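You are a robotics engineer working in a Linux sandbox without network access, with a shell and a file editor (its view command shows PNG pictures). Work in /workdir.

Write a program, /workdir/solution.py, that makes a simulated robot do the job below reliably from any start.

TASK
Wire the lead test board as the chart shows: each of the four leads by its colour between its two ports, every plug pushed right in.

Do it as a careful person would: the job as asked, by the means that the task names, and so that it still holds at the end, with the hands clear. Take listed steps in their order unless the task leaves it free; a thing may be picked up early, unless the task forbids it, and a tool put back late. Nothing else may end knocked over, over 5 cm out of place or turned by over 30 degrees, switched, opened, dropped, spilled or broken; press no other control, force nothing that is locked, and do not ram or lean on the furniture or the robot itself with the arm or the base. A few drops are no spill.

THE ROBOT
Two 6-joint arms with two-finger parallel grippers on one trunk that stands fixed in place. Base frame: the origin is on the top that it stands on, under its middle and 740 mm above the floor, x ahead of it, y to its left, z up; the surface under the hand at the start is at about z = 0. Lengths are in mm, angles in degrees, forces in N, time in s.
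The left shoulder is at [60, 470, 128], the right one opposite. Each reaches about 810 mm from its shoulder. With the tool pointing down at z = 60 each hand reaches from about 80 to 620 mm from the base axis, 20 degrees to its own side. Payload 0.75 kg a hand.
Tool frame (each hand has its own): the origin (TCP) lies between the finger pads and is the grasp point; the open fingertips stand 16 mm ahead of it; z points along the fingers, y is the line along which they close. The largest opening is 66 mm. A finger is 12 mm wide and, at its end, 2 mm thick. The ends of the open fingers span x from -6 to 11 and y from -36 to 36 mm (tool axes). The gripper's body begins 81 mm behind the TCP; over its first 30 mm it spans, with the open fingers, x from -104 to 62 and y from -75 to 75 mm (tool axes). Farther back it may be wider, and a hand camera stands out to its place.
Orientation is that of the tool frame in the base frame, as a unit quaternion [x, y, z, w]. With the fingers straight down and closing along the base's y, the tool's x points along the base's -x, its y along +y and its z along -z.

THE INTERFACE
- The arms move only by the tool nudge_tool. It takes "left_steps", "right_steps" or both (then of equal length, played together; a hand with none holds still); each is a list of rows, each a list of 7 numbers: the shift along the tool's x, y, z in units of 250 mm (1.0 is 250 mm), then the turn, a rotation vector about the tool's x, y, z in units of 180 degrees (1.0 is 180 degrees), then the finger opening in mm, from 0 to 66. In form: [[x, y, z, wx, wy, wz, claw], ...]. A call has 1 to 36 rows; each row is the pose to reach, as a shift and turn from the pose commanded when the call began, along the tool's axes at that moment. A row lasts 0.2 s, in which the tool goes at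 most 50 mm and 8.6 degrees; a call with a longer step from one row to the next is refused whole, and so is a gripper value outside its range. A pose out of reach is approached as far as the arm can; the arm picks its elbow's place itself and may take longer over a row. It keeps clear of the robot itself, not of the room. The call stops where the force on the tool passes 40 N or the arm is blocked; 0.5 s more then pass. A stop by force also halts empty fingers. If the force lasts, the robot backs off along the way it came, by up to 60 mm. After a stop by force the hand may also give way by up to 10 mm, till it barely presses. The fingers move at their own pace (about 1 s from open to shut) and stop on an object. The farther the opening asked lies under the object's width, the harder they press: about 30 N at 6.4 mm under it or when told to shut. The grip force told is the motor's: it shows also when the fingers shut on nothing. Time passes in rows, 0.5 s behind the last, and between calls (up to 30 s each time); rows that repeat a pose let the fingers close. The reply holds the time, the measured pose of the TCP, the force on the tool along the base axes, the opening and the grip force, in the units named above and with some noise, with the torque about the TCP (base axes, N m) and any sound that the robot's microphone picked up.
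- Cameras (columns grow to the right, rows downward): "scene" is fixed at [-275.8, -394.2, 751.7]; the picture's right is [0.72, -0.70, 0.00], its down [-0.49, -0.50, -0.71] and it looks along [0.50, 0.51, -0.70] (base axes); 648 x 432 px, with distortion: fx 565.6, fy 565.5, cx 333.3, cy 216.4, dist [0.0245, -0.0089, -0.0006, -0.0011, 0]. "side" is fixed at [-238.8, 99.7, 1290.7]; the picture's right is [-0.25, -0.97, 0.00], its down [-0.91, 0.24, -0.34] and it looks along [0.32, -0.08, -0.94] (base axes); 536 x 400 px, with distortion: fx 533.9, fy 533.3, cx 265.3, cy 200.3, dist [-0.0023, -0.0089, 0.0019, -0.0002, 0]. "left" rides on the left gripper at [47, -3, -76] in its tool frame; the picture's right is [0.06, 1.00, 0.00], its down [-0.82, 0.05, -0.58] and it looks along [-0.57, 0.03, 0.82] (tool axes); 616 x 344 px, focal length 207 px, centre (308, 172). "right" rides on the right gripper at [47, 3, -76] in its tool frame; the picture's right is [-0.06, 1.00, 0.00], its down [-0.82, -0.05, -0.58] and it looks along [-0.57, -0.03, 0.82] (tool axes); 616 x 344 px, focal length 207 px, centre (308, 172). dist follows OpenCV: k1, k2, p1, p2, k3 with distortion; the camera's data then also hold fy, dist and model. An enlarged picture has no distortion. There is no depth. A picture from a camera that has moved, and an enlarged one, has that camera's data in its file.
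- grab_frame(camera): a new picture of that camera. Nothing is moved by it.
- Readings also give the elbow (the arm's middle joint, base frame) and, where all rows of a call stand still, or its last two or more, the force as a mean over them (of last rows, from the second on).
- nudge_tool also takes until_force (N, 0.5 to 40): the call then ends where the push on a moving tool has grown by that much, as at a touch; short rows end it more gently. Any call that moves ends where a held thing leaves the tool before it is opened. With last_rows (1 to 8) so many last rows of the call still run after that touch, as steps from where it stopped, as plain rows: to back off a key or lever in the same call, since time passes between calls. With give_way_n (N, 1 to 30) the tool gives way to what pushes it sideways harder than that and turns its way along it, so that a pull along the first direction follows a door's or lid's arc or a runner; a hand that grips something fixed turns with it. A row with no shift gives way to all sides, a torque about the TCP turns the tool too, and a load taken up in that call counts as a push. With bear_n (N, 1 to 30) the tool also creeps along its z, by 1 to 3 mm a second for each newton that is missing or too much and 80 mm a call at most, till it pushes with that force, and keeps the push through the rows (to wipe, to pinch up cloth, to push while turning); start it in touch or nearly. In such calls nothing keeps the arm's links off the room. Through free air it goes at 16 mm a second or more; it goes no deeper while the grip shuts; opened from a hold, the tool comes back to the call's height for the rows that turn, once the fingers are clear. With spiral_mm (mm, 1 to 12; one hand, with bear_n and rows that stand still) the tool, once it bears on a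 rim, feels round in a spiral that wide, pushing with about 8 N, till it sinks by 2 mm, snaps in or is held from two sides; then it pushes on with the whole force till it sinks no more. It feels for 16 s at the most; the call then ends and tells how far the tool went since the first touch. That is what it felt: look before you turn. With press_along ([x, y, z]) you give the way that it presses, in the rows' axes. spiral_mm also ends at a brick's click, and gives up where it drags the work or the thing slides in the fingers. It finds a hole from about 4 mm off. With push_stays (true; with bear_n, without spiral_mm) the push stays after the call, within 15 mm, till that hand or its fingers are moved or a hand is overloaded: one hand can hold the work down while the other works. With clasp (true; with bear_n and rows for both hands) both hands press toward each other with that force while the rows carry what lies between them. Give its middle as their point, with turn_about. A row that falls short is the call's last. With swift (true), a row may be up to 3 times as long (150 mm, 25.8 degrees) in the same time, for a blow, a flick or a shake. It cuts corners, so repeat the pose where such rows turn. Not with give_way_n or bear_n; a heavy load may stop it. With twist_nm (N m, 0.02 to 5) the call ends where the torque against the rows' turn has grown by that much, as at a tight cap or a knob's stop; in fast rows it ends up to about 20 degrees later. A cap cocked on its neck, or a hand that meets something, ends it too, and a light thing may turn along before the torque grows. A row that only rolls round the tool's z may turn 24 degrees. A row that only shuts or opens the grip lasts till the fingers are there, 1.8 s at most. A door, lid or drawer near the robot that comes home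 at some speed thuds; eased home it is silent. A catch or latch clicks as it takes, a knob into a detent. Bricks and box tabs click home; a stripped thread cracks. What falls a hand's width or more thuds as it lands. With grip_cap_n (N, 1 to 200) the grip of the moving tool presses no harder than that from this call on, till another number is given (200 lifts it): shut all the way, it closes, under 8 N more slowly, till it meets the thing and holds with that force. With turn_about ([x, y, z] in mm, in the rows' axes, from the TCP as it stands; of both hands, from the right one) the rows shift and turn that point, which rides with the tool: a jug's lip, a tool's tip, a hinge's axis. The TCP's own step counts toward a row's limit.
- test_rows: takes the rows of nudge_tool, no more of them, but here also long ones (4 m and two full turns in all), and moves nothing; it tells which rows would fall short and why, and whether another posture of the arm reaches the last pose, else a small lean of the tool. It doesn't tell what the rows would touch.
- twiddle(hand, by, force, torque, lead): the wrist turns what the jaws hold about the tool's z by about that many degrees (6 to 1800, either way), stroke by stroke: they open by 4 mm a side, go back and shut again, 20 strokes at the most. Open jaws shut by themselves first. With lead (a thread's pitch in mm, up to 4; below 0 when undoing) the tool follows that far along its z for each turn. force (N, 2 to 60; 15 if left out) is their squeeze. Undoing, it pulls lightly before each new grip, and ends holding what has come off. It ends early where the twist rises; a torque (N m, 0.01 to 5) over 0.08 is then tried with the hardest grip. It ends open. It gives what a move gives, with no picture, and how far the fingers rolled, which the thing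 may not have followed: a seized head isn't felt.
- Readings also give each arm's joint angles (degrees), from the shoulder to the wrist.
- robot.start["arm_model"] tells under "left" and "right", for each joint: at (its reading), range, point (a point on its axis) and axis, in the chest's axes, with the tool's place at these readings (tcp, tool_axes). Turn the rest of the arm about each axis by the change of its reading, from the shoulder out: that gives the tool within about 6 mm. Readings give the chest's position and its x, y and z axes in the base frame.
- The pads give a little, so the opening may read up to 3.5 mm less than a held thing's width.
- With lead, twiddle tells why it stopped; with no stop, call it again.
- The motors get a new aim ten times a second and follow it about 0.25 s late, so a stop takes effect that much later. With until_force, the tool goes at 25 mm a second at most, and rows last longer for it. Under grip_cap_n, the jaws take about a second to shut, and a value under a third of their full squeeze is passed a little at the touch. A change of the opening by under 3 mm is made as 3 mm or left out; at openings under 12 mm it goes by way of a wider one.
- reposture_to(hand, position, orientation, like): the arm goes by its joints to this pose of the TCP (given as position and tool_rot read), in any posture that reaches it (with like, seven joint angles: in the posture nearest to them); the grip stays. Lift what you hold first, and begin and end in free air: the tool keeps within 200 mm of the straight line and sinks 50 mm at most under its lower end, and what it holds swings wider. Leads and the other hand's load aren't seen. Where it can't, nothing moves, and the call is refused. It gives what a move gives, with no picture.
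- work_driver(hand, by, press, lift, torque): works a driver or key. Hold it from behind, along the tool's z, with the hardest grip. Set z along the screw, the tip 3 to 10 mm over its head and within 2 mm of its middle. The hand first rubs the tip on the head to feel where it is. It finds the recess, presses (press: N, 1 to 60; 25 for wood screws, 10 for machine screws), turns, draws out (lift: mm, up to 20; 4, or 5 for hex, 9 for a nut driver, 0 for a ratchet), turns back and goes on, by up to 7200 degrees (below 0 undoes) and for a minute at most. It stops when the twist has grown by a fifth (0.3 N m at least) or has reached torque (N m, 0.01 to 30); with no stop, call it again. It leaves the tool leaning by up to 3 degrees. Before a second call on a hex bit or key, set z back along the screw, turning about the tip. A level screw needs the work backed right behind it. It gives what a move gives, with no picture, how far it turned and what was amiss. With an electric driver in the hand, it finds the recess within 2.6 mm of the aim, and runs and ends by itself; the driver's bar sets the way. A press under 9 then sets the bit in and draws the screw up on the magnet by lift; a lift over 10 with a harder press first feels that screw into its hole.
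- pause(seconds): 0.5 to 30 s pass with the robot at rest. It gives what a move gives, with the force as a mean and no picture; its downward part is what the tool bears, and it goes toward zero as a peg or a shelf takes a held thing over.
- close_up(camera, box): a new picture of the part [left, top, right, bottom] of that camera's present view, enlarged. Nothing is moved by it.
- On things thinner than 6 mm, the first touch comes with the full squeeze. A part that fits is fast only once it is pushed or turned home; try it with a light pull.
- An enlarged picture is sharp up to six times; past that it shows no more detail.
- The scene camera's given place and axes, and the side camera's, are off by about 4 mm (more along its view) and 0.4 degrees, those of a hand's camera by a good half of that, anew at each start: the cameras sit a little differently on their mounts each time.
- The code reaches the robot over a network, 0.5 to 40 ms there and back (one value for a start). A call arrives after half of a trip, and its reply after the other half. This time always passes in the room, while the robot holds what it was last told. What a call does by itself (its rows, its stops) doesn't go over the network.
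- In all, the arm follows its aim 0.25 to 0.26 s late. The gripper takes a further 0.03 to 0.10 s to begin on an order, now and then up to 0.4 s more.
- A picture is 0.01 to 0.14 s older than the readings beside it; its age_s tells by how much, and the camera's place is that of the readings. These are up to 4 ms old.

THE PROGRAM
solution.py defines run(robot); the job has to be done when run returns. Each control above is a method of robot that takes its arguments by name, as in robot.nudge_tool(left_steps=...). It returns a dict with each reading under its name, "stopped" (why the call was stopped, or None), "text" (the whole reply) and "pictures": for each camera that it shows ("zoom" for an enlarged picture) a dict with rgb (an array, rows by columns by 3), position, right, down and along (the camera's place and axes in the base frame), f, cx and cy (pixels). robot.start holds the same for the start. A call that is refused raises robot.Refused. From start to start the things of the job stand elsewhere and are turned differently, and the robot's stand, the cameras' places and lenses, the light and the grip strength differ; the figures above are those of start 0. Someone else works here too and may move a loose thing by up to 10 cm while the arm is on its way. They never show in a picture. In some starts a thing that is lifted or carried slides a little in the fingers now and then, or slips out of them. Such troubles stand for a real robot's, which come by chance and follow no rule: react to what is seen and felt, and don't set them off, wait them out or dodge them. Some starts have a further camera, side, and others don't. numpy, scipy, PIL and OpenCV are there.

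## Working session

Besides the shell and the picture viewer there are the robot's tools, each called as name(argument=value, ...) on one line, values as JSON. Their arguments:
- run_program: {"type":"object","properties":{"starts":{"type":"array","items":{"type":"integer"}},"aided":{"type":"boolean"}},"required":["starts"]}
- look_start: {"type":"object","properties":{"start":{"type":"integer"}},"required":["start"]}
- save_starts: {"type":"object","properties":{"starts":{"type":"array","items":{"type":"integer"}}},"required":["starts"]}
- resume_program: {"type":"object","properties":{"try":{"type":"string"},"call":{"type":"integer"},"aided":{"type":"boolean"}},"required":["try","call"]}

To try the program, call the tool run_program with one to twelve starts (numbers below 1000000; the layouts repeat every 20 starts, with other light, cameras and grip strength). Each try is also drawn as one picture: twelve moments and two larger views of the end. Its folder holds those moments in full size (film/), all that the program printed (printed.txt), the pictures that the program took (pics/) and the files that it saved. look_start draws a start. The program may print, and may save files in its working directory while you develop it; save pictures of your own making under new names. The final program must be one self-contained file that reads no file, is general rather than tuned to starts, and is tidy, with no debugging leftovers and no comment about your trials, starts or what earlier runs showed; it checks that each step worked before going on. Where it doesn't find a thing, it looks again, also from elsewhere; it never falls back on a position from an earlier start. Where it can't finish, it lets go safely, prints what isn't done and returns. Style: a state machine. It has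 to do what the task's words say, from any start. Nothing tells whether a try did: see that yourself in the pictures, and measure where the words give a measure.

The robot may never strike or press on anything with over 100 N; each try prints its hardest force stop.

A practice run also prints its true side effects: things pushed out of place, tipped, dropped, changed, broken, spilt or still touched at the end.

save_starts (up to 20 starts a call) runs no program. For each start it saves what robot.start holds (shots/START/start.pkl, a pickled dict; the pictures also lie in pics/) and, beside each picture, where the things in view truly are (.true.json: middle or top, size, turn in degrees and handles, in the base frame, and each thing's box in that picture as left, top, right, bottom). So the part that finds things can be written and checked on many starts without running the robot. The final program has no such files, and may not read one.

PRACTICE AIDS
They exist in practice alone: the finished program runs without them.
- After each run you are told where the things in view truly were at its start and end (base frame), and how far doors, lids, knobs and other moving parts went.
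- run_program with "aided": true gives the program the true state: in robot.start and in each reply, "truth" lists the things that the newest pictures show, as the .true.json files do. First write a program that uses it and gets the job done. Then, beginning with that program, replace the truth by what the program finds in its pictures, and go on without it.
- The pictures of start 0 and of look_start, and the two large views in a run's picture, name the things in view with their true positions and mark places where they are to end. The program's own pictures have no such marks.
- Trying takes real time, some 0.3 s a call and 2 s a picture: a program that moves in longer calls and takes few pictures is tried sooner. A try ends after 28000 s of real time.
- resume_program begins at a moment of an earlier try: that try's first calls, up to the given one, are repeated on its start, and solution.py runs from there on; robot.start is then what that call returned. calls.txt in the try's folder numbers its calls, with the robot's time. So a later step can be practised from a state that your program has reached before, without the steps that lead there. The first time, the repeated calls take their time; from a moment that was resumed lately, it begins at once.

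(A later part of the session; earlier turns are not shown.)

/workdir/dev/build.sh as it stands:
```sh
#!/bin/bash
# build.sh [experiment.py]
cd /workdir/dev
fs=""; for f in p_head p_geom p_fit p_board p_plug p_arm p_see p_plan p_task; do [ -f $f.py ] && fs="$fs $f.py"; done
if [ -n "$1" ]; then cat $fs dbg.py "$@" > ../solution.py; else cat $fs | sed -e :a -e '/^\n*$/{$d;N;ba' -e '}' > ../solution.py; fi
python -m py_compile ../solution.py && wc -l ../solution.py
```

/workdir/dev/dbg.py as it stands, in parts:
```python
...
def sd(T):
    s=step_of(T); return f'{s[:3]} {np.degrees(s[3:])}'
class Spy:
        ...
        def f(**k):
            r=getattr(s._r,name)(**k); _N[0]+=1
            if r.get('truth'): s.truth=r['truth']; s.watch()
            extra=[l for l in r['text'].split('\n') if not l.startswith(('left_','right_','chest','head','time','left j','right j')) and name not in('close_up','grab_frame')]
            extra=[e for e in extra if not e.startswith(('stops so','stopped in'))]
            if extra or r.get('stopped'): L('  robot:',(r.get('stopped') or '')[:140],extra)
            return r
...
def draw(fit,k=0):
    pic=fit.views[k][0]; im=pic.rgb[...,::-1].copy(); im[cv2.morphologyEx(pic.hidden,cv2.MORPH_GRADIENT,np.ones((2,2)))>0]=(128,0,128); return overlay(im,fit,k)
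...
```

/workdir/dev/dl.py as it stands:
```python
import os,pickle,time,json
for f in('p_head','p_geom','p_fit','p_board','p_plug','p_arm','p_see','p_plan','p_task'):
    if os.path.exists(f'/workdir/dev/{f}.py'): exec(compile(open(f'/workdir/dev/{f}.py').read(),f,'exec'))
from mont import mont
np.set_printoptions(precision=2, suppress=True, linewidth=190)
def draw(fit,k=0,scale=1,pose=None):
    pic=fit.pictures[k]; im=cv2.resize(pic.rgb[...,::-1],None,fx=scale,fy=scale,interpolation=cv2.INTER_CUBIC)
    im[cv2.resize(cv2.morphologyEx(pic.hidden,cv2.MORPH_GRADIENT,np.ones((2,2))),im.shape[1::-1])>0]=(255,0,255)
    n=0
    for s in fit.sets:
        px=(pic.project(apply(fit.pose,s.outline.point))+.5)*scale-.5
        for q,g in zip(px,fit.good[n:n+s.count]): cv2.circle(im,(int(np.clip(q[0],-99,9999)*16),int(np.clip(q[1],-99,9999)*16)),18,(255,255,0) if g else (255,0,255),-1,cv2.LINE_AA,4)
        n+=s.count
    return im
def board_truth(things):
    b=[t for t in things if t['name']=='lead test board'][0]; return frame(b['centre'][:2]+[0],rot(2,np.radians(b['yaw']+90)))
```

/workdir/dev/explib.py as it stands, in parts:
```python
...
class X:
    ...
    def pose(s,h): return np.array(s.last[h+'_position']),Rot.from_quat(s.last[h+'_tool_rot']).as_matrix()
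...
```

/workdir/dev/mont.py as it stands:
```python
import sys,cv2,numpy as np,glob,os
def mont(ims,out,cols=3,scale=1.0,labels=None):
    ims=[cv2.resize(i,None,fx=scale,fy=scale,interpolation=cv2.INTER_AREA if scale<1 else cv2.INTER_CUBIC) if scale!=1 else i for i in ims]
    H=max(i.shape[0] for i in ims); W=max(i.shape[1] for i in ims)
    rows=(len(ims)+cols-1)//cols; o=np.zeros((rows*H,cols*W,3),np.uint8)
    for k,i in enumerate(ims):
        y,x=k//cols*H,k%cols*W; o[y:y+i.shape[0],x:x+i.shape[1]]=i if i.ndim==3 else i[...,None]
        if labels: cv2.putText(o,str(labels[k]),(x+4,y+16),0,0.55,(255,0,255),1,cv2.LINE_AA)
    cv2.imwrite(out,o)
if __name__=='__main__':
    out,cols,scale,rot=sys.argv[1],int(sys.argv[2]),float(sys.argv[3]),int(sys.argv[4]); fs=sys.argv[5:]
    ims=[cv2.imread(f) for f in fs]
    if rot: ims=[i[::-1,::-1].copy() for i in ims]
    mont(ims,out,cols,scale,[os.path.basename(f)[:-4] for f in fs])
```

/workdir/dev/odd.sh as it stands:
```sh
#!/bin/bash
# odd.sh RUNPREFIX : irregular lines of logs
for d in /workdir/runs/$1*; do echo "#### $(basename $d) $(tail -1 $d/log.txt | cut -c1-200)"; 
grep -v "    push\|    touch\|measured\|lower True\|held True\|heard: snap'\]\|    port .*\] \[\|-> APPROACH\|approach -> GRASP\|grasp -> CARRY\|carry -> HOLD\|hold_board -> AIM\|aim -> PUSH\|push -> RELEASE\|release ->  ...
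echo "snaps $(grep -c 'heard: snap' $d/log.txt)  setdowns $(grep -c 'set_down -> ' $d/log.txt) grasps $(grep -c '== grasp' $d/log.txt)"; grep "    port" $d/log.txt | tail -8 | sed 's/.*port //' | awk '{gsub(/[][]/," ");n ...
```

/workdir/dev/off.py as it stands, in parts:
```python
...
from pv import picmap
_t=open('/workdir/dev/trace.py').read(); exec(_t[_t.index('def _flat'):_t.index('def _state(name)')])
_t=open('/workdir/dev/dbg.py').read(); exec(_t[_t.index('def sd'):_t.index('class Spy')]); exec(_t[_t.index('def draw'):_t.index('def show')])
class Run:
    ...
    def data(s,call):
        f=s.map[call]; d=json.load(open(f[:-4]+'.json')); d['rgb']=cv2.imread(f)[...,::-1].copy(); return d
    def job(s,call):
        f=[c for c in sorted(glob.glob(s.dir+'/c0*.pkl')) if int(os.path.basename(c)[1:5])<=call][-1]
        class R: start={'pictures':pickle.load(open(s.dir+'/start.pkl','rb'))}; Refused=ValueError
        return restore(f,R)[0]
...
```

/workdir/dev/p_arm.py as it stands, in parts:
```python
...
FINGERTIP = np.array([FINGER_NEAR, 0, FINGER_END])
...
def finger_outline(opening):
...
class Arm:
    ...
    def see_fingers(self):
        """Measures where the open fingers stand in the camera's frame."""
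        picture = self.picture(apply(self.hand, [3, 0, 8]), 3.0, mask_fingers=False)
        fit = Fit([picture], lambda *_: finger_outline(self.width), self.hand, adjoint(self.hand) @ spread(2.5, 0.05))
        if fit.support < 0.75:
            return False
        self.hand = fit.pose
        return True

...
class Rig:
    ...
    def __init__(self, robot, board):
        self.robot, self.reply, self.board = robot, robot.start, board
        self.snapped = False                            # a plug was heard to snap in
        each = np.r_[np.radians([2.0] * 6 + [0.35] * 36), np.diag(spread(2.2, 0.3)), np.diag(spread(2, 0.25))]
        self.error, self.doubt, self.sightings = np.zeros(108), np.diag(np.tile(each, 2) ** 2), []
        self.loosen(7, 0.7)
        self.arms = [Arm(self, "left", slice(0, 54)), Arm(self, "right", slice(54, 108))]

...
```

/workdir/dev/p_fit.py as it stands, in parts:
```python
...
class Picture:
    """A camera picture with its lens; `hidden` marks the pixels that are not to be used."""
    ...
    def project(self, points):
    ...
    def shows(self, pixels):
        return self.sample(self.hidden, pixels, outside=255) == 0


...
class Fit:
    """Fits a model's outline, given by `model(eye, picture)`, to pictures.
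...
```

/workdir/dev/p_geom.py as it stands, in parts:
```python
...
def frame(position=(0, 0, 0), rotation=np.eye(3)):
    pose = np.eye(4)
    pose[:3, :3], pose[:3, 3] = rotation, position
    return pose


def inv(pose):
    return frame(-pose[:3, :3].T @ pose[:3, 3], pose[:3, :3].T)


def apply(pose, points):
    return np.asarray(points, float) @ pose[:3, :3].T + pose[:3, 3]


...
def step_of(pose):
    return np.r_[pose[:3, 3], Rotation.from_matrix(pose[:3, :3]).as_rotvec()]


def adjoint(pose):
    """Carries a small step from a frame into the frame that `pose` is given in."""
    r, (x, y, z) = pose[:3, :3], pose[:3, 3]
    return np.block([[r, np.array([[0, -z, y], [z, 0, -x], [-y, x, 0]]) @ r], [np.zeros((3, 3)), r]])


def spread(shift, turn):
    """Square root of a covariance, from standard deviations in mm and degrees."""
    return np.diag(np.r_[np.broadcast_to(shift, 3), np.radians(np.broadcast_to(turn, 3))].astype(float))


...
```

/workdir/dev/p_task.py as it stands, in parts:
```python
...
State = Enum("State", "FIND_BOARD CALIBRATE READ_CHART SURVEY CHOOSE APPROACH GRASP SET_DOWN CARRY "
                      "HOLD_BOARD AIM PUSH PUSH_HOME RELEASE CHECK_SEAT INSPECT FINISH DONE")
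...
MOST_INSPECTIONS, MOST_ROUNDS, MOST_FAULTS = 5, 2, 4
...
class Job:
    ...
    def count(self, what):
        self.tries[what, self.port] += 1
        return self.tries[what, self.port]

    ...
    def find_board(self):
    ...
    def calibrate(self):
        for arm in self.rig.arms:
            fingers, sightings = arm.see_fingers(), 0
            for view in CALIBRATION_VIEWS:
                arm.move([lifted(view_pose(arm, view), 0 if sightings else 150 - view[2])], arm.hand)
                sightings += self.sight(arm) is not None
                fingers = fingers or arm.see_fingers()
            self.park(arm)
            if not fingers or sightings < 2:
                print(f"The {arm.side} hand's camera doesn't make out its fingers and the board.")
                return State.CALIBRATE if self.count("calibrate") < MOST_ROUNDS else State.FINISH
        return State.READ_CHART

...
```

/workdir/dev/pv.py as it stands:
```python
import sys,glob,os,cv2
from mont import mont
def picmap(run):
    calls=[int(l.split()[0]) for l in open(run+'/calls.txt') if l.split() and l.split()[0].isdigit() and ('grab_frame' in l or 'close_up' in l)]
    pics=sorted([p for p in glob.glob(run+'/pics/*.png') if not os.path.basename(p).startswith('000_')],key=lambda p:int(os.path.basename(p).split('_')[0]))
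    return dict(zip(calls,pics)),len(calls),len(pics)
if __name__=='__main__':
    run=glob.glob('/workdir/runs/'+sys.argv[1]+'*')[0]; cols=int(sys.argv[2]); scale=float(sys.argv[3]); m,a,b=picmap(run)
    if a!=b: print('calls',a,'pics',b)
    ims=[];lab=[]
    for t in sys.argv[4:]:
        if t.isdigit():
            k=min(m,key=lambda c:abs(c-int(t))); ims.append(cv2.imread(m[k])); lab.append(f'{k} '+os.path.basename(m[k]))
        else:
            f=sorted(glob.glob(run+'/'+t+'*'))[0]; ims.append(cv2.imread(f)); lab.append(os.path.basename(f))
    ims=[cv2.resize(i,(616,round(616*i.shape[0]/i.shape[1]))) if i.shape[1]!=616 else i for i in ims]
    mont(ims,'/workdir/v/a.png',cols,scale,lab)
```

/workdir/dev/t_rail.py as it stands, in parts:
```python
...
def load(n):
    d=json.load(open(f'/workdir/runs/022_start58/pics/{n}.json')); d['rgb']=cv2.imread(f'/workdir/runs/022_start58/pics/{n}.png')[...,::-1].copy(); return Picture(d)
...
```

run_program(starts=[81,82,85,87])

```text
start 81: the program ran to its end; ended at 522 s after 393 calls; force stops 0; side effects: none; picture: runs/025_start81/film.png
truly, at the start (base frame, mm): red lead middle [205.0, -214.0, 10.0]; red wide plug middle [181.0, -71.0, 13.0], turned 1.0 degrees; red narrow plug middle [225.0, -69.0, 13.0], turned 1.0 degrees; yellow lead middle [200.0, 215.0, 10.0]; yellow wide plug middle [180.0, 70.0, 13.0], turned -179.0 degrees; yellow barrel plug middle [224.0, 71.0, 14.0], turned -179.0 degrees; blue lead middle [297.0, 215.0, 10.0]; blue wide plug middle [276.0, 71.0, 13.0], turned -179.0 degrees; blue narrow plug middle [320.0, 71.0, 13.0], turned -179.0 degrees; green lead middle [301.0, -213.0, 10.0]; green jack plug middle [277.0, -66.0, 14.0], turned 1.0 degrees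; green jack plug middle [321.0, -66.0, 14.0], turned 1.0 degrees; lead test board middle [310.0, 1.0, 69.0], turned -89.0 degrees; wiring chart middle [598.0, 42.0, 133.0], turned -90.0 degrees
truly, at the end (base frame, mm): red lead middle [274.0, 145.0, 26.0]; red wide plug middle [364.0, 119.0, 41.0], turned -89.0 degrees; red narrow plug middle [364.0, 273.0, 40.0], turned -89.0 degrees; yellow lead middle [301.0, 125.0, 20.0]; yellow wide plug middle [363.0, 220.0, 40.0], turned -89.0 degrees; yellow barrel plug middle [366.0, -51.0, 40.0], turned -90.0 degrees; blue lead middle [316.0, -36.0, 22.0]; blue wide plug middle [365.0, 65.0, 40.0], turned -90.0 degrees; blue narrow plug middle [368.0, -216.0, 40.0], turned -90.0 degrees; green lead middle [282.0, -224.0, 21.0]; green jack plug middle [370.0, -105.0, 40.0], turned -89.0 degrees; green jack plug middle [372.0, -270.0, 40.0], turned -90.0 degrees; blue polishing cloth middle [359.0, 524.0, 18.0], its own corners [[299.0, 597.0, 9.0], [337.0, 515.0, 1.0], [346.0, 469.0, 4.0], [412.0, 604.0, 1.0]], 26% lying open; purple t-shirt middle [418.0, -568.0, 44.0], its own corners (two of the hem, then the upper outer ends) [[512.0, -560.0, 4.0], [408.0, -587.0, 2.0], [499.0, -439.0, 12.0], [487.0, -627.0, 1.0]], the middle of its top edge [308.0, -536.0, 4.0], 12% lying open; lead test board middle [311.0, 1.0, 69.0], turned -89.0 degrees
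All eight plugs are in as the chart shows.

start 82: the program ran to its end; ended at 609 s after 470 calls; force stops 0; side effects: none; picture: runs/025_start82/film.png
truly, at the start (base frame, mm): red lead middle [230.0, -254.0, 10.0]; red wide plug middle [213.0, -110.0, 13.0], turned -2.0 degrees; red narrow plug middle [257.0, -110.0, 13.0], turned -2.0 degrees; yellow lead middle [243.0, 174.0, 10.0]; yellow wide plug middle [217.0, 31.0, 13.0], turned 178.0 degrees; yellow barrel plug middle [261.0, 29.0, 14.0], turned 178.0 degrees; blue lead middle [339.0, 171.0, 10.0]; blue wide plug middle [313.0, 28.0, 13.0], turned 178.0 degrees; blue narrow plug middle [357.0, 26.0, 13.0], turned 178.0 degrees; green lead middle [326.0, -257.0, 10.0]; green jack plug middle [309.0, -109.0, 14.0], turned -2.0 degrees; green jack plug middle [353.0, -111.0, 14.0], turned -2.0 degrees; lead test board middle [345.0, -43.0, 69.0], turned -92.0 degrees; wiring chart middle [632.0, 4.0, 133.0], turned -92.0 degrees
truly, at the end (base frame, mm): red lead middle [327.0, 96.0, 21.0]; red wide plug middle [403.0, 72.0, 41.0], turned -92.0 degrees; red narrow plug middle [409.0, 227.0, 40.0], turned -92.0 degrees; yellow lead middle [338.0, 74.0, 23.0]; yellow wide plug middle [407.0, 173.0, 40.0], turned -91.0 degrees; yellow barrel plug middle [399.0, -98.0, 40.0], turned -92.0 degrees; blue lead middle [352.0, -80.0, 24.0]; blue wide plug middle [402.0, 18.0, 40.0], turned -92.0 degrees; blue narrow plug middle [394.0, -262.0, 40.0], turned -94.0 degrees; green lead middle [272.0, -231.0, 20.0]; green jack plug middle [395.0, -317.0, 40.0], turned -92.0 degrees; green jack plug middle [400.0, -152.0, 40.0], turned -91.0 degrees; blue polishing cloth middle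 [409.0, 474.0, 18.0], its own corners [[349.0, 547.0, 9.0], [387.0, 465.0, 1.0], [396.0, 419.0, 4.0], [462.0, 554.0, 1.0]], 26% lying open; purple t-shirt middle [468.0, -618.0, 44.0], its own corners (two of the hem, then the upper outer ends) [[562.0, -610.0, 4.0], [458.0, -637.0, 2.0], [549.0, -489.0, 12.0], [537.0, -677.0, 1.0]], the middle of its top edge [358.0, -586.0, 4.0], 12% lying open; lead test board middle [346.0, -43.0, 69.0], turned -92.0 degrees; wiring chart middle [632.0, 4.0, 133.0], turned -92.0 degrees
All eight plugs are in as the chart shows.

start 85: the program ran to its end; ended at 553 s after 432 calls; force stops 1, the hardest at 53 N; side effects: none; picture: runs/025_start85/film.png
truly, at the start (base frame, mm): red lead middle [186.0, -227.0, 10.0]; red wide plug middle [161.0, -84.0, 13.0], turned 1.0 degrees; red narrow plug middle [205.0, -83.0, 13.0], turned 1.0 degrees; yellow lead middle [179.0, 201.0, 10.0]; yellow wide plug middle [159.0, 57.0, 13.0], turned -179.0 degrees; yellow barrel plug middle [203.0, 57.0, 14.0], turned -179.0 degrees; blue lead middle [275.0, 202.0, 10.0]; blue wide plug middle [255.0, 59.0, 13.0], turned -179.0 degrees; blue narrow plug middle [299.0, 58.0, 13.0], turned -179.0 degrees; green lead middle [282.0, -225.0, 10.0]; green jack plug middle [257.0, -79.0, 14.0], turned 1.0 degrees; green jack plug middle [301.0, -78.0, 14.0], turned 1.0 degrees; lead test board middle [290.0, -11.0, 69.0], turned -89.0 degrees; wiring chart middle [580.0, 6.0, 133.0], turned -92.0 degrees
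truly, at the end (base frame, mm): red lead middle [259.0, 131.0, 24.0]; red wide plug middle [344.0, 106.0, 41.0], turned -89.0 degrees; red narrow plug middle [342.0, 262.0, 40.0], turned -89.0 degrees; yellow lead middle [276.0, 108.0, 20.0]; yellow wide plug middle [342.0, 207.0, 40.0], turned -89.0 degrees; yellow barrel plug middle [347.0, -63.0, 40.0], turned -90.0 degrees; blue lead middle [298.0, -49.0, 21.0]; blue wide plug middle [345.0, 53.0, 40.0], turned -89.0 degrees; blue narrow plug middle [350.0, -228.0, 40.0], turned -89.0 degrees; green lead middle [265.0, -238.0, 22.0]; green jack plug middle [351.0, -118.0, 40.0], turned -89.0 degrees; green jack plug middle [353.0, -282.0, 40.0], turned -90.0 degrees; blue polishing cloth middle [359.0, 524.0, 18.0], its own corners [[299.0, 597.0, 9.0], [337.0, 515.0, 1.0], [346.0, 469.0, 4.0], [412.0, 604.0, 1.0]], 26% lying open; purple t-shirt middle [418.0, -568.0, 44.0], its own corners (two of the hem, then the upper outer ends) [[512.0, -560.0, 4.0], [408.0, -587.0, 2.0], [499.0, -439.0, 12.0], [487.0, -627.0, 1.0]], the middle of its top edge [308.0, -536.0, 4.0], 12% lying open; lead test board middle [291.0, -11.0, 69.0], turned -89.0 degrees
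All eight plugs are in as the chart shows.

start 87: the program crashed; ended at 29 s after 30 calls; force stops 0; side effects: none; picture: runs/025_start87/film.png
truly, at the start (base frame, mm): red lead middle [190.0, -202.0, 10.0]; red wide plug middle [170.0, -58.0, 13.0], turned -1.0 degrees; red narrow plug middle [214.0, -58.0, 13.0], turned -1.0 degrees; yellow lead middle [197.0, 227.0, 10.0]; yellow wide plug middle [173.0, 83.0, 13.0], turned 179.0 degrees; yellow barrel plug middle [217.0, 82.0, 14.0], turned 179.0 degrees; blue lead middle [294.0, 224.0, 10.0]; blue wide plug middle [269.0, 81.0, 13.0], turned 179.0 degrees; blue narrow plug middle [313.0, 80.0, 13.0], turned 179.0 degrees; green lead middle [286.0, -203.0, 10.0]; green jack plug middle [266.0, -56.0, 14.0], turned -1.0 degrees; green jack plug middle [310.0, -57.0, 14.0], turned -1.0 degrees; lead test board middle [301.0, 10.0, 69.0], turned -91.0 degrees; wiring chart middle [595.0, 15.0, 133.0], turned -90.0 degrees
truly, at the end (base frame, mm): red lead middle [190.0, -202.0, 10.0]; red wide plug middle [170.0, -58.0, 13.0], turned -1.0 degrees; red narrow plug middle [214.0, -58.0, 13.0], turned -1.0 degrees; yellow lead middle [197.0, 227.0, 10.0]; yellow wide plug middle [173.0, 83.0, 13.0], turned 179.0 degrees; yellow barrel plug middle [217.0, 82.0, 14.0], turned 179.0 degrees; blue lead middle [294.0, 224.0, 10.0]; blue wide plug middle [269.0, 81.0, 13.0], turned 179.0 degrees; blue narrow plug middle [313.0, 80.0, 13.0], turned 179.0 degrees; green lead middle [286.0, -203.0, 10.0]; green jack plug middle [266.0, -56.0, 14.0], turned -1.0 degrees; green jack plug middle [310.0, -57.0, 14.0], turned -1.0 degrees; blue polishing cloth middle [359.0, 524.0,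 18.0], its own corners [[299.0, 597.0, 9.0], [337.0, 515.0, 1.0], [346.0, 469.0, 4.0], [412.0, 604.0, 1.0]], 26% lying open; purple t-shirt middle [418.0, -568.0, 44.0], its own corners (two of the hem, then the upper outer ends) [[512.0, -560.0, 4.0], [408.0, -587.0, 2.0], [499.0, -439.0, 12.0], [487.0, -627.0, 1.0]], the middle of its top edge [308.0, -536.0, 4.0], 12% lying open; lead test board middle [301.0, 10.0, 69.0], turned -91.0 degrees
The left hand's camera doesn't make out its fingers and the board.
The left hand's camera doesn't make out its fingers and the board.
Not done: METER IN, METER OUT, POWER PACK OUT A, POWER PACK OUT B, PHONE DOCK POWER, PHONE DOCK AUDIO, SPEAKER POWER, SPEAKER AUX
Traceback (most recent call last):
  File "solution.py", line 1871, in run
    L('cpu',_tm.process_time(),dict((k[0]+' '+k[1].name,v) for k,v in j.tries.items() if v>dict(stroke=6,approach=3).get(k[0],1)))
                               ~~~~^^^^^^^^^^^^^^^^^^^^^^^^^^^^^^^^^^^^^^^^^^^^^^^^^^^^^^^^^^^^^^^^^^^^^^^^^^^^^^^^^^^^^^^^^^^^^^
  File "solution.py", line 1871, in <genexpr>
    L('cpu',_tm.process_time(),dict((k[0]+' '+k[1].name,v) for k,v in j.tries.items() if v>dict(stroke=6,approach=3).get(k[0],1)))
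                                              ^^^^^^^^^
AttributeError: 'NoneType' object has no attribute 'name'
```

```bash
cd /workdir/dev; cat ../runs/025_start87/log.txt | cut -c1-160; cat ../runs/025_start87/calls.txt | head -18; ./odd.sh 025_start8[125] 150 | grep -v "survey -> CHOOSE\|board .* None" | cut -c1-170; python pv.py 025_start87 3 0.8 2 4 5 7 8 11
```

```text
[1] == find_board -> CALIBRATE  t=0.0
[15] == calibrate -> CALIBRATE  t=14.3
[29] == calibrate -> FINISH  t=26.7
[30] == finish -> DONE  t=29.0
1 0.0 s grab_frame
2 2.1 s close_up
3 4.2 s nudge_tool
4 4.2 s grab_frame
5 4.3 s close_up
6 5.9 s nudge_tool
7 5.9 s grab_frame
8 6.0 s close_up
9 8.5 s nudge_tool
10 8.5 s grab_frame
11 8.7 s close_up
12 12.0 s nudge_tool
13 12.0 s grab_frame
14 12.1 s close_up
15 14.3 s nudge_tool
16 14.3 s close_up
17 16.6 s nudge_tool
18 16.6 s grab_frame
#### 025_start81 [393] cpu 24.50 {}
[208]   INJECTED SHOVE of belief before carry [-16.37  58.2    0.     0.     0.     0.02]
[213]     board right False
[214]     loosen 6 (1, array([ 16.38, -58.41,   0.  ,   0.  ,   0.  ,  -0.02]))
[234]   INJECTED SHOVE of belief before approach [-40.19  42.03   0.     0.     0.    -0.03]
[237]     board left False
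[238]     loosen 6 (1, array([ 41.07, -40.82,   0.  ,   0.  ,   0.  ,   0.02]))
snaps 8  setdowns 3 grasps 11
-0.1/1/1 -0.1/1/0 -0.1/2/-0 0.1/4/0 0.4/1/0 0.2/1/0 1.0/1/-0 0.6/1/-0 
#### 025_start82 [470] cpu 27.75 {}
[29]   INJECTED SHOVE of belief before approach [ 48.49 -21.08   0.     0.     0.    -0.  ]
[32]     board right False
[33]     loosen 6 (1, array([-48.2 ,  21.24,   0.  ,   0.  ,   0.  ,   0.  ]))
[40]   INJECTED SHOVE of belief before carry [22.95 30.15  0.    0.    0.    0.15]
[41]     move short right [-0.32  5.99 45.27]
[41] == carry -> SET_DOWN  t=56.3
[46]     board right False
[47]     loosen 6 (1, array([-27.31, -26.4 ,   0.  ,   0.  ,   0.  ,  -0.15]))
[84] == choose -> SURVEY PHONE DOCK AUDIO t=118.5
[210] == approach -> CHOOSE  t=271.9
snaps 8  setdowns 5 grasps 13
0.1/0/-0 -0.0/1/0 0.4/3/1 0.6/2/-0 0.3/1/0 0.1/1/-0 0.3/1/-2 0.8/1/-0 
#### 025_start85 [432] cpu 26.02 {}
[29]   INJECTED SHOVE of belief before approach [72.71 -5.34  0.    0.    0.    0.04]
[31]     move short right [-10.73   1.91  10.44]
[32]   robot: stopped in row 2 (right hand): the force on the tool passed its limit at 53 N (the readings are from after the stop); the commanded pose
[32]     move short right [-12.04   1.92  10.65]
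[33]     board right False
[34]     loosen 6 (1, array([-72.36,   8.77,   0.  ,   0.  ,   0.  ,  -0.04]))
[80]   INJECTED SHOVE of belief before carry [ 24.58 -26.83   0.     0.     0.     0.07]
[83]     move short right [-10.37   2.25  -5.89]
[83] == carry -> SET_DOWN  t=110.3
[86]     move short right [11.73 -3.09  2.86]
[94]     board right False
[95]     loosen 6 (1, array([-22.25,  28.55,   0.  ,   0.  ,   0.  ,  -0.07]))
[96] == approach -> CHOOSE  t=122.2
[195] == approach -> CHOOSE  t=251.1
snaps 8  setdowns 4 grasps 12
-0.4/2/-0 0.2/0/-0 -0.0/2/-0 0.2/4/0 0.4/1/-1 0.5/0/0 0.9/-0/-0 0.7/0/-0 
```

View /workdir/v/a.png

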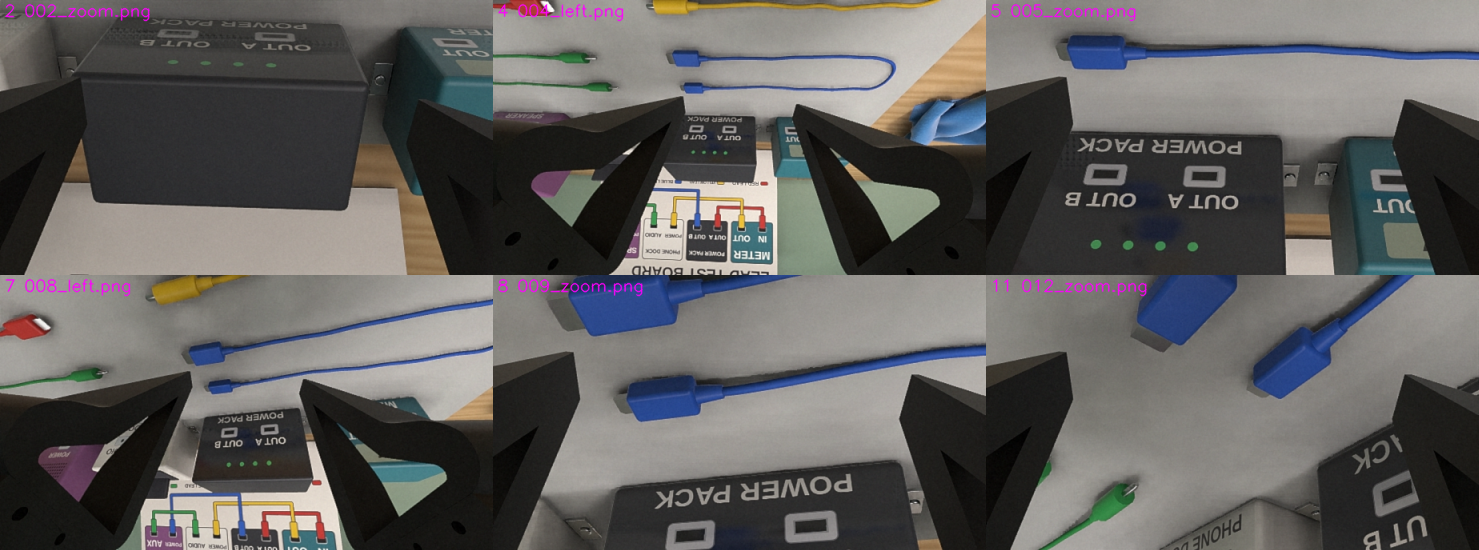

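```bash
cd /workdir/dev; cat p_fit.py | sed -n '/^class Fit/,$p'; cat > t_fing.py <<'E'
exec(open('off.py').read())
r=Run('025_start87'); st=pickle.load(open(r.dir+'/start.pkl','rb'))
mount=frame((47,-3,-76),np.array([[.06,1,0],[-.82,.05,-.58],[-.57,.03,.82]]).T); u,_,v=np.linalg.svd(mount[:3,:3]); mount[:3,:3]=u@v
hand=inv(mount); ims=[]
for c in (2,5,8,11,14):
    p=Picture(r.data(c)); f=Fit([p],lambda *_:finger_outline(66.0),hand,adjoint(hand)@spread(2.5,0.05))
    print(c,f.support,f.surprise,sd(inv(hand)@f.pose)); ims.append(draw(f))
mont(ims[2:],'/workdir/v/a.png',3,1,['a']*3)
E
python t_fing.py
```

```text
class Fit:
    """Fits a model's outline, given by `model(eye, picture)`, to pictures.

    `pose` is the guess, and the columns of `basis` are one standard deviation of its error. Both
    are given in the camera's frame, or in the frame that `cameras` are given in. With `tints` the
    edges are those of a coloured thing, which blur may let look larger all round.
    """

    def __init__(self, pictures, model, pose, basis, tints=None, cameras=None):
        self.views = list(zip(pictures, tints or itertools.repeat(None), cameras or itertools.repeat(np.eye(4))))
        self.model, self.guess, self.basis, self.swell = model, pose, basis, 1.5 if tints else 0.0
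        self.pose, self.state = pose, np.zeros(basis.shape[1])
        self.good, self.merit, self.information = np.zeros(0, bool), 0.0, np.zeros((6, 6))
        random = np.random.default_rng(0)
        for narrowing in (1.0, 0.35):
            self.search(random, narrowing)
        for slack in (2.5, 1.2, 0.8):
            self.refine(slack)
        self.matched, self.surprise = int(self.good.sum()), float(np.linalg.norm(self.state))
        self.support = self.matched / max(len(self.good), 1)

    def measure(self, basis):
        sets = []
        for picture, tint, camera in self.views:
            pose, into = inv(camera) @ self.pose, adjoint(inv(camera))
            profiles = Profiles(picture, pose, self.model(inv(pose)[:3, 3], picture), into @ basis, tint)
            if profiles.count:
                profiles.jacobian = profiles.jacobian @ into
                sets.append(profiles)
        return sets

    def move_to(self, state):
        self.state, self.pose = state, screw(self.basis @ state) @ self.guess

    def search(self, random, narrowing):
        """Annealed random search for the pose whose outline meets most edges."""
        sets = self.measure(self.basis * narrowing)
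        if not sets:
            return
        gains = [s.jacobian @ self.basis for s in sets]
        size = len(self.state)
        cloud = 1.3 * narrowing * random.standard_normal((2500, size))
        cloud[0] = 0
        weight = 0.003 * sum(s.count for s in sets)
        for stage in range(6):
            shifts = [gain @ cloud.T for gain in gains]
            blurs = [max(0.8, 0.07 * 0.6 ** stage * s.reach) for s in sets]
            score = sum(s.evidence(shift, blur) for s, shift, blur in zip(sets, shifts, blurs))
            best = cloud[np.argsort(weight * ((cloud + self.state) ** 2).sum(1) - score)[:40]]
            floor = (0.1 * narrowing * 0.6 ** stage) ** 2 * np.eye(size)
            jitter = np.linalg.cholesky(0.3 * np.cov(best.T) + floor)
            parents = best[(40 * random.random(900) ** 2).astype(int)]
            cloud = np.vstack([best, parents + random.standard_normal((900, size)) @ jitter.T])
        self.move_to(self.state + best[0])

    def refine(self, slack):
        """Robust least squares on the nearest edges; the last unknown is the swell in pixels."""
        self.sets = self.measure(self.basis * 0.02)
        if not self.sets:
            self.good, self.merit = np.zeros(0, bool), 0.0
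            return
        jacobian, sigma = np.vstack([s.jacobian for s in self.sets]), np.concatenate([s.sigma for s in self.sets])
        gain = np.c_[jacobian @ self.basis, np.full(len(sigma), self.swell)]
        change, ends = np.zeros(gain.shape[1]), np.cumsum([s.count for s in self.sets])[:-1]
        for _ in range(5):
            expected = gain @ change
            place, strength = np.hstack([s.peaks(part, slack) for s, part in zip(self.sets, np.split(expected, ends))])
            miss = (place - expected) / (sigma + 0.4 * slack)
            trust = strength ** 2 / (strength ** 2 + 0.05 ** 2) / (1 + 0.5 * miss ** 2) ** 2
            weight = 0.25 * trust / sigma ** 2
            normal = (gain.T * weight) @ gain + np.eye(len(change))
            change = np.linalg.solve(normal, gain.T @ (weight * place) - np.r_[self.state, 0])
        self.information, self.good, self.merit = (jacobian.T * weight) @ jacobian, trust > 0.25, float(trust.mean())
        self.move_to(self.state + change[:-1])


2 0.671875 0.9784496627678243 [ 1.   -0.51 -0.32] [-0.02  0.    0.04]
5 0.8125 1.7507287571287553 [ 0.95 -0.44 -0.19] [-0.05  0.    0.07]
8 0.6875 1.2389764542405335 [ 1.01 -0.5  -0.43] [-0.03  0.01  0.05]
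11 0.6615384615384615 0.6766015052238277 [ 1.42 -0.35 -0.09] [-0.01  0.    0.02]
14 0.8125 1.5818163899035569 [ 0.99 -0.47 -0.3 ] [-0.04  0.    0.06]
```

View /workdir/v/a.png

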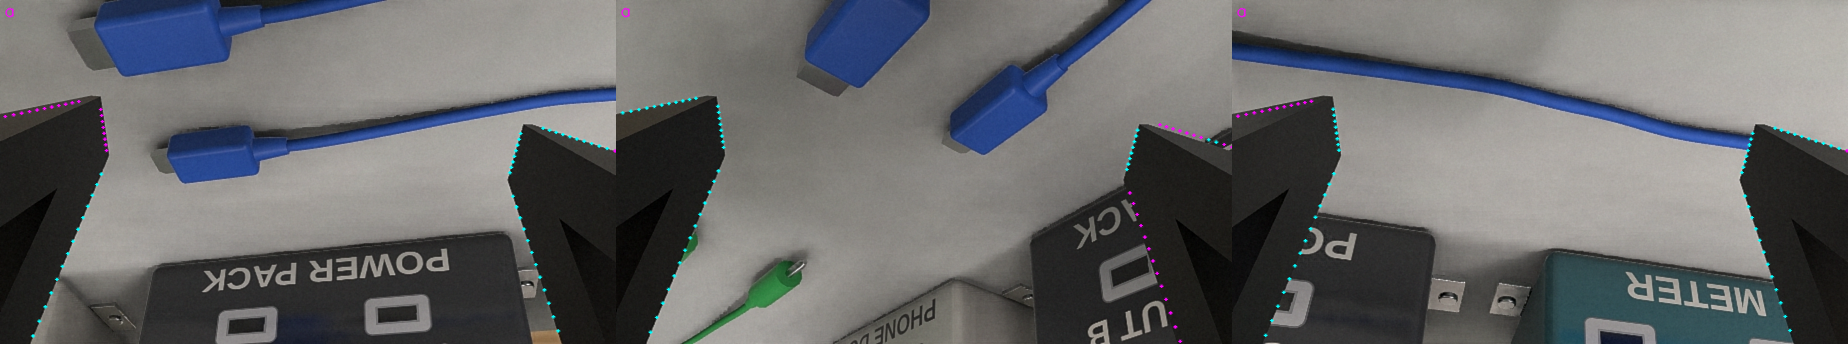

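```bash
cd /workdir/dev; cat > t_fing2.py <<'E'
exec(open('off.py').read())
j=Run('023_start61').job(40); mounts={a.side:a.mount for a in j.rig.arms}
rows=[]
for d in sorted(sum([glob.glob(f'/workdir/runs/{p}_*') for p in('017','019','020','023','024','025')],[])):
    if not os.path.exists(d+'/calls.txt'): continue
    r=Run(os.path.basename(d)); out={'left':[], 'right':[]}
    for c,f in r.map.items():
        if c>30 or 'zoom' not in f: continue
        dd=r.data(c)
        if not 600<dd['f']<645: continue
        side='left' if dd['position'][1]>(0 if c<3 else -1e9) and not out['right'] and (c<3 or dd['position'][2]<300 or c<6) else 'right'
        hand=inv(mounts[side]); p=Picture(dd)
        fs=[Fit([p],lambda *_:finger_outline(66.0),hand,b) for b in(adjoint(hand)@spread(2.5,0.05),spread(2.5,(.05,.05,.35)))]
        out[side].append((c,fs[0].support,fs[1].support,np.degrees(step_of(fs[1].pose@inv(hand))[5]),np.linalg.norm(apply(fs[0].pose,FINGERTIP)-apply(fs[1].pose,FINGERTIP))))
    for s in out: rows+=[(os.path.basename(d),s,*o) for o in out[s]]
A=np.array([r[3:] for r in rows]); print(len(A),'pass old/new',(A[:,0]>=.75).mean(),(A[:,1]>=.75).mean(),'median',np.median(A[:,:2],0),'roll sd',A[:,2].std(),np.abs(A[:,2]).max(),'shift',np.percentile(A[:,3],[50,90,100]))
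for r in rows:
    if r[4]<.75 or '87' in r[0] or r[6]>.4: print(r[:3],np.round(r[3:],2))
E
python t_fing2.py
```

```text
106 pass old/new 0.8584905660377359 0.9716981132075472 median [0.96 0.97] roll sd 0.26161585348525696 1.2284533735249097 shift [0.04 0.43 2.55]
('019_start32', 'left', 12) [ 0.25  0.3  -0.86  1.68]
('020_start43', 'left', 12) [ 0.16  0.22 -0.78  1.86]
('023_start72', 'left', 12) [ 0.28  0.34 -1.23  2.55]
('023_start73', 'right', 21) [ 0.73  0.99 -0.38  0.42]
('025_start87', 'left', 2) [0.69 0.95 0.42 0.56]
('025_start87', 'left', 5) [0.75 0.98 0.43 0.33]
('025_start87', 'left', 8) [0.69 0.98 0.45 0.54]
('025_start87', 'left', 11) [0.71 0.92 0.44 0.64]
('025_start87', 'left', 14) [0.69 0.97 0.44 0.53]
('025_start87', 'left', 16) [0.67 0.97 0.42 0.44]
('025_start87', 'left', 19) [0.67 0.98 0.43 0.42]
('025_start87', 'left', 22) [0.69 0.98 0.45 0.58]
('025_start87', 'left', 25) [0.69 0.92 0.43 0.62]
('025_start87', 'left', 28) [0.67 0.98 0.44 0.44]
```

```bash
cd /workdir/dev; python - <<'E'
s=open('p_arm.py').read()
a='self.hand, adjoint(self.hand) @ spread(2.5, 0.05))'
assert s.count(a)==1; s=s.replace(a,'self.hand, spread(2.5, (0.05, 0.05, 0.35)))'); open('p_arm.py','w').write(s)
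s=open('p_task.py').read()
old=s[s.index('            if not fingers or sightings < 2:'):s.index('        return State.READ_CHART')]
s=s.replace(old,'''            if not (fingers and sightings >= 2) and self.count("calibrate") < MOST_ROUNDS:
                return State.CALIBRATE
            if sightings < 2:
                print(f"The {arm.side} hand's camera doesn't make out the board.")
                return State.FINISH
''')
open('p_task.py','w').write(s)
s=open('trace.py').read(); s=s.replace("k[1].name,v)","getattr(k[1],'name',''),v)"); open('trace.py','w').write(s)
E
./build.sh trace.py; ls ../shots | tr '\n' ' '; cat t_board.py | head -30
```

```text
1873 ../solution.py
0 1 10 11 12 13 14 15 16 17 18 19 2 3 4 5 6 7 8 9 from dl import *
for i in range(20):
    st=pickle.load(open(f'../shots/{i}/start.pkl','rb')); B=board_truth(json.load(open(f'../shots/{i}/pics/000_scene.true.json'))['things']); s=f'{i}'
    for c in('scene','side'):
        t=time.time(); P,f=find_board(Picture(st['pictures'][c])); d=step_of(inv(B)@P); s+=f' | {c} n{f.matched} s{f.support:.2f} {d[:2]} {np.degrees(d[5]):.1f} {time.time()-t:.1f}s'
    print(s)
```

save_starts(starts=[200,201,202,203,204,205,206,207,208,209,210,211,212,213,214,215,216,217,218,219])

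```text
shots/200: start.pkl, pics/000_scene.true.json, pics/000_right.true.json, pics/000_left.true.json, pics/000_side.true.json
shots/201: start.pkl, pics/000_scene.true.json, pics/000_right.true.json, pics/000_left.true.json, pics/000_side.true.json
shots/202: start.pkl, pics/000_scene.true.json, pics/000_right.true.json, pics/000_left.true.json, pics/000_side.true.json
shots/203: start.pkl, pics/000_scene.true.json, pics/000_right.true.json, pics/000_left.true.json, pics/000_side.true.json
shots/204: start.pkl, pics/000_scene.true.json, pics/000_right.true.json, pics/000_left.true.json, pics/000_side.true.json
shots/205: start.pkl, pics/000_scene.true.json, pics/000_right.true.json, pics/000_left.true.json, pics/000_side.true.json
shots/206: start.pkl, pics/000_scene.true.json, pics/000_right.true.json, pics/000_left.true.json, pics/000_side.true.json
shots/207: start.pkl, pics/000_scene.true.json, pics/000_right.true.json, pics/000_left.true.json, pics/000_side.true.json
shots/208: start.pkl, pics/000_scene.true.json, pics/000_right.true.json, pics/000_left.true.json, pics/000_side.true.json
shots/209: start.pkl, pics/000_scene.true.json, pics/000_right.true.json, pics/000_left.true.json, pics/000_side.true.json
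shots/210: start.pkl, pics/000_scene.true.json, pics/000_right.true.json, pics/000_left.true.json, pics/000_side.true.json
shots/211: start.pkl, pics/000_scene.true.json, pics/000_right.true.json, pics/000_left.true.json, pics/000_side.true.json
shots/212: start.pkl, pics/000_scene.true.json, pics/000_right.true.json, pics/000_left.true.json, pics/000_side.true.json
shots/213: start.pkl, pics/000_scene.true.json, pics/000_right.true.json, pics/000_left.true.json, pics/000_side.true.json
shots/214: start.pkl, pics/000_scene.true.json, pics/000_right.true.json, pics/000_left.true.json, pics/000_side.true.json
shots/215: start.pkl, pics/000_scene.true.json, pics/000_right.true.json, pics/000_left.true.json, pics/000_side.true.json
shots/216: start.pkl, pics/000_scene.true.json, pics/000_right.true.json, pics/000_left.true.json, pics/000_side.true.json
shots/217: start.pkl, pics/000_scene.true.json, pics/000_right.true.json, pics/000_left.true.json, pics/000_side.true.json
shots/218: start.pkl, pics/000_scene.true.json, pics/000_right.true.json, pics/000_left.true.json, pics/000_side.true.json
shots/219: start.pkl, pics/000_scene.true.json, pics/000_right.true.json, pics/000_left.true.json, pics/000_side.true.json
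```

save_starts(starts=[220,221,222,223,224,225,226,227,228,229,230,231,232,233,234,235,236,237,238,239])

```text
shots/220: start.pkl, pics/000_scene.true.json, pics/000_right.true.json, pics/000_left.true.json, pics/000_side.true.json
shots/221: start.pkl, pics/000_scene.true.json, pics/000_right.true.json, pics/000_left.true.json, pics/000_side.true.json
shots/222: start.pkl, pics/000_scene.true.json, pics/000_right.true.json, pics/000_left.true.json, pics/000_side.true.json
shots/223: start.pkl, pics/000_scene.true.json, pics/000_right.true.json, pics/000_left.true.json, pics/000_side.true.json
shots/224: start.pkl, pics/000_scene.true.json, pics/000_right.true.json, pics/000_left.true.json, pics/000_side.true.json
shots/225: start.pkl, pics/000_scene.true.json, pics/000_right.true.json, pics/000_left.true.json, pics/000_side.true.json
shots/226: start.pkl, pics/000_scene.true.json, pics/000_right.true.json, pics/000_left.true.json, pics/000_side.true.json
shots/227: start.pkl, pics/000_scene.true.json, pics/000_right.true.json, pics/000_left.true.json, pics/000_side.true.json
shots/228: start.pkl, pics/000_scene.true.json, pics/000_right.true.json, pics/000_left.true.json, pics/000_side.true.json
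shots/229: start.pkl, pics/000_scene.true.json, pics/000_right.true.json, pics/000_left.true.json, pics/000_side.true.json
shots/230: start.pkl, pics/000_scene.true.json, pics/000_right.true.json, pics/000_left.true.json, pics/000_side.true.json
shots/231: start.pkl, pics/000_scene.true.json, pics/000_right.true.json, pics/000_left.true.json, pics/000_side.true.json
shots/232: start.pkl, pics/000_scene.true.json, pics/000_right.true.json, pics/000_left.true.json, pics/000_side.true.json
shots/233: start.pkl, pics/000_scene.true.json, pics/000_right.true.json, pics/000_left.true.json, pics/000_side.true.json
shots/234: start.pkl, pics/000_scene.true.json, pics/000_right.true.json, pics/000_left.true.json, pics/000_side.true.json
shots/235: start.pkl, pics/000_scene.true.json, pics/000_right.true.json, pics/000_left.true.json, pics/000_side.true.json
shots/236: start.pkl, pics/000_scene.true.json, pics/000_right.true.json, pics/000_left.true.json, pics/000_side.true.json
shots/237: start.pkl, pics/000_scene.true.json, pics/000_right.true.json, pics/000_left.true.json, pics/000_side.true.json
shots/238: start.pkl, pics/000_scene.true.json, pics/000_right.true.json, pics/000_left.true.json, pics/000_side.true.json
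shots/239: start.pkl, pics/000_scene.true.json, pics/000_right.true.json, pics/000_left.true.json, pics/000_side.true.json
```

save_starts(starts=[240,241,242,243,244,245,246,247,248,249,250,251,252,253,254,255,256,257,258,259])

```text
shots/240: start.pkl, pics/000_scene.true.json, pics/000_right.true.json, pics/000_left.true.json, pics/000_side.true.json
shots/241: start.pkl, pics/000_scene.true.json, pics/000_right.true.json, pics/000_left.true.json, pics/000_side.true.json
shots/242: start.pkl, pics/000_scene.true.json, pics/000_right.true.json, pics/000_left.true.json, pics/000_side.true.json
shots/243: start.pkl, pics/000_scene.true.json, pics/000_right.true.json, pics/000_left.true.json, pics/000_side.true.json
shots/244: start.pkl, pics/000_scene.true.json, pics/000_right.true.json, pics/000_left.true.json, pics/000_side.true.json
shots/245: start.pkl, pics/000_scene.true.json, pics/000_right.true.json, pics/000_left.true.json, pics/000_side.true.json
shots/246: start.pkl, pics/000_scene.true.json, pics/000_right.true.json, pics/000_left.true.json, pics/000_side.true.json
shots/247: start.pkl, pics/000_scene.true.json, pics/000_right.true.json, pics/000_left.true.json, pics/000_side.true.json
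shots/248: start.pkl, pics/000_scene.true.json, pics/000_right.true.json, pics/000_left.true.json, pics/000_side.true.json
shots/249: start.pkl, pics/000_scene.true.json, pics/000_right.true.json, pics/000_left.true.json, pics/000_side.true.json
shots/250: start.pkl, pics/000_scene.true.json, pics/000_right.true.json, pics/000_left.true.json, pics/000_side.true.json
shots/251: start.pkl, pics/000_scene.true.json, pics/000_right.true.json, pics/000_left.true.json, pics/000_side.true.json
shots/252: start.pkl, pics/000_scene.true.json, pics/000_right.true.json, pics/000_left.true.json, pics/000_side.true.json
shots/253: start.pkl, pics/000_scene.true.json, pics/000_right.true.json, pics/000_left.true.json, pics/000_side.true.json
shots/254: start.pkl, pics/000_scene.true.json, pics/000_right.true.json, pics/000_left.true.json, pics/000_side.true.json
shots/255: start.pkl, pics/000_scene.true.json, pics/000_right.true.json, pics/000_left.true.json, pics/000_side.true.json
shots/256: start.pkl, pics/000_scene.true.json, pics/000_right.true.json, pics/000_left.true.json, pics/000_side.true.json
shots/257: start.pkl, pics/000_scene.true.json, pics/000_right.true.json, pics/000_left.true.json, pics/000_side.true.json
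shots/258: start.pkl, pics/000_scene.true.json, pics/000_right.true.json, pics/000_left.true.json, pics/000_side.true.json
shots/259: start.pkl, pics/000_scene.true.json, pics/000_right.true.json, pics/000_left.true.json, pics/000_side.true.json
```

```bash
cd /workdir/dev; nproc; cat > t_board2.py <<'E'
from dl import *
from multiprocessing import Pool
def one(i):
    st=pickle.load(open(f'../shots/{i}/start.pkl','rb'))
    th=sum([json.load(open(f'../shots/{i}/pics/000_{c}.true.json'))['things'] for c in('scene','side','left')],[]); B=board_truth(th); out=[i]
    for c in('scene','side'):
        P,f=find_board(Picture(st['pictures'][c])); d=step_of(inv(B)@P); out+=[f.support,f.matched,np.linalg.norm(d[:2]),abs(np.degrees(d[5]))]
    for s in('left','right'):
        tool=frame(st[f'{s}_position'],Rotation.from_quat(st[f'{s}_tool_rot']).as_matrix()); p=Picture(st['pictures'][s]); hand=inv(inv(tool)@p.pose)
        f=Fit([p],lambda *_:finger_outline(st[f'{s}_gripper_width']),hand,spread(2.5,(.05,.05,.35))); out+=[f.support,np.linalg.norm(step_of(inv(hand)@f.pose)[:3])]
    return out
A=np.array(Pool(4).map(one,range(200,260)))
print('scene sup,n,err,yaw | side | finger sup, shift'); print(np.percentile(A[:,1:],[0,5,50,95,100],axis=0))
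for r in A:
    if r[1]<.55 or r[3]>12 or r[7]>15 or r[5]<.4: print(r)
E
OMP_NUM_THREADS=1 python t_board2.py
```

```text
2
scene sup,n,err,yaw | side | finger sup, shift
[[  0.71 249.     1.33   0.     0.47 183.     1.05   0.     0.88   1.04   0.82   0.91]
 [  0.81 275.9    2.     0.02   0.63 212.     1.34   0.03   0.9    1.71   0.84   1.31]
 [  0.9  338.     5.35   0.24   0.7  241.5    3.97   0.26   0.98   3.51   0.96   2.82]
 [  0.96 380.05  14.01   0.51   0.91 334.2    8.96   0.57   1.     5.53   1.     5.51]
 [  0.98 385.    17.72   0.66   0.95 349.    55.2    2.17   1.     7.99   1.     6.98]]
[202.     0.94 362.    14.22   0.     0.76 226.     6.82   0.47   1.     4.7    0.99   1.31]
[214.     0.93 367.    12.01   0.34   0.67 232.     5.77   0.04   0.97   3.22   0.88   4.45]
[231.     0.9  337.    14.     0.35   0.63 212.     2.18   0.39   0.97   3.45   0.9    1.4 ]
[235.     0.88 343.    15.43   0.04   0.62 213.     3.81   0.04   1.     3.06   0.97   0.91]
[241.     0.91 343.    13.89   0.05   0.68 233.     1.69   0.48   0.97   5.35   0.97   6.98]
[246.     0.88 274.    17.72   0.05   0.86 300.     2.07   0.46   0.99   2.43   1.     4.96]
[253.     0.86 340.     4.     0.01   0.47 183.    55.2    2.17   0.99   1.04   1.     2.82]
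```

```bash
cd /workdir/dev; cat > t_tail.py <<'E'
from dl import *
R=[]
for i in range(200,260):
    st=pickle.load(open(f'../shots/{i}/start.pkl','rb'))
    for s in('left','right'):
        im=st['pictures'][s]['rgb'].astype(float); p=Picture(st['pictures'][s]); B=board_truth(sum([json.load(open(f'../shots/{i}/pics/000_{c}.true.json'))['things'] for c in('scene','side','left')],[]))
        pts=np.array([[x,y,8] for x in range(-140,60,10) for y in range(-300,300,10)],float); q=p.project(apply(inv(p.pose)@B,pts)); ok=p.shows(q)&(q[:,1]<110); q=q[ok].astype(int)
        px=im[q[:,1],q[:,0]]; m=np.median(px,0); g=cv2.cvtColor(st['pictures'][s]['rgb'],cv2.COLOR_RGB2GRAY).astype(np.float32)
        lap=np.abs(cv2.Laplacian(g,cv2.CV_32F))
        R.append((i,s=='right',m.mean(),m[0]/m[2],m[1]/(m[0]+m[2])*2,np.median(lap[q[:,1],q[:,0]]),np.percentile(lap,99)))
R=np.array(R)
for k,n in zip(range(2,7),('bright','r/b','green','noise','sharp')):
    o=np.argsort(R[:,k]); print(n,[(int(r[0]),'LR'[int(r[1])],round(r[k],2)) for r in R[np.r_[o[:3],o[-3:]]]],np.median(R[:,k]).round(2))
E
python t_tail.py | sed 's/np.float64//g'
```

```text
Traceback (most recent call last):
  File "/workdir/dev/t_tail.py", line 7, in <module>
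    pts=np.array([[x,y,8] for x in range(-140,60,10) for y in range(-300,300,10)],float); q=p.project(apply(inv(p.pose)@B,pts)); ok=p.shows(q)&(q[:,1]<110); q=q[ok].astype(int)
                                                                                                                                                               ~^^^^
IndexError: boolean index did not match indexed array along axis 1; size of axis is 2 but size of corresponding boolean axis is 1200
```

```bash
cd /workdir/dev; sed -i 's/ok=p.shows(q)&(q\[:,1\]<110)/ok=p.shows(q[None])[0]\&(q[:,1]<110)/' t_tail.py; python t_tail.py | sed 's/np.float64//g'; sed -i 's/self.loosen(7, 0.7)/self.loosen(8, 0.7)/' p_arm.py; ./build.sh trace.py
```

```text
bright [(256, 'R', (99.0)), (259, 'R', (121.0)), (226, 'L', (125.0)), (249, 'L', (215.33)), (202, 'L', (230.0)), (253, 'L', (238.33))] 164.67
r/b [(223, 'R', (0.93)), (224, 'L', (0.93)), (216, 'L', (0.94)), (259, 'R', (1.18)), (230, 'L', (1.19)), (207, 'R', (1.23))] 1.05
green [(212, 'L', (0.97)), (212, 'R', (0.97)), (224, 'R', (0.97)), (245, 'R', (1.02)), (218, 'R', (1.03)), (221, 'R', (1.03))] 1.0
noise [(200, 'L', (2.0)), (200, 'R', (2.0)), (201, 'L', (2.0)), (202, 'R', (6.0)), (237, 'L', (6.0)), (255, 'R', (6.0))] 3.0
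sharp [(209, 'R', (36.0)), (242, 'R', (37.0)), (251, 'L', (37.0)), (201, 'R', (266.0)), (257, 'L', (273.0)), (222, 'L', (290.0))] 96.5
1873 ../solution.py
```

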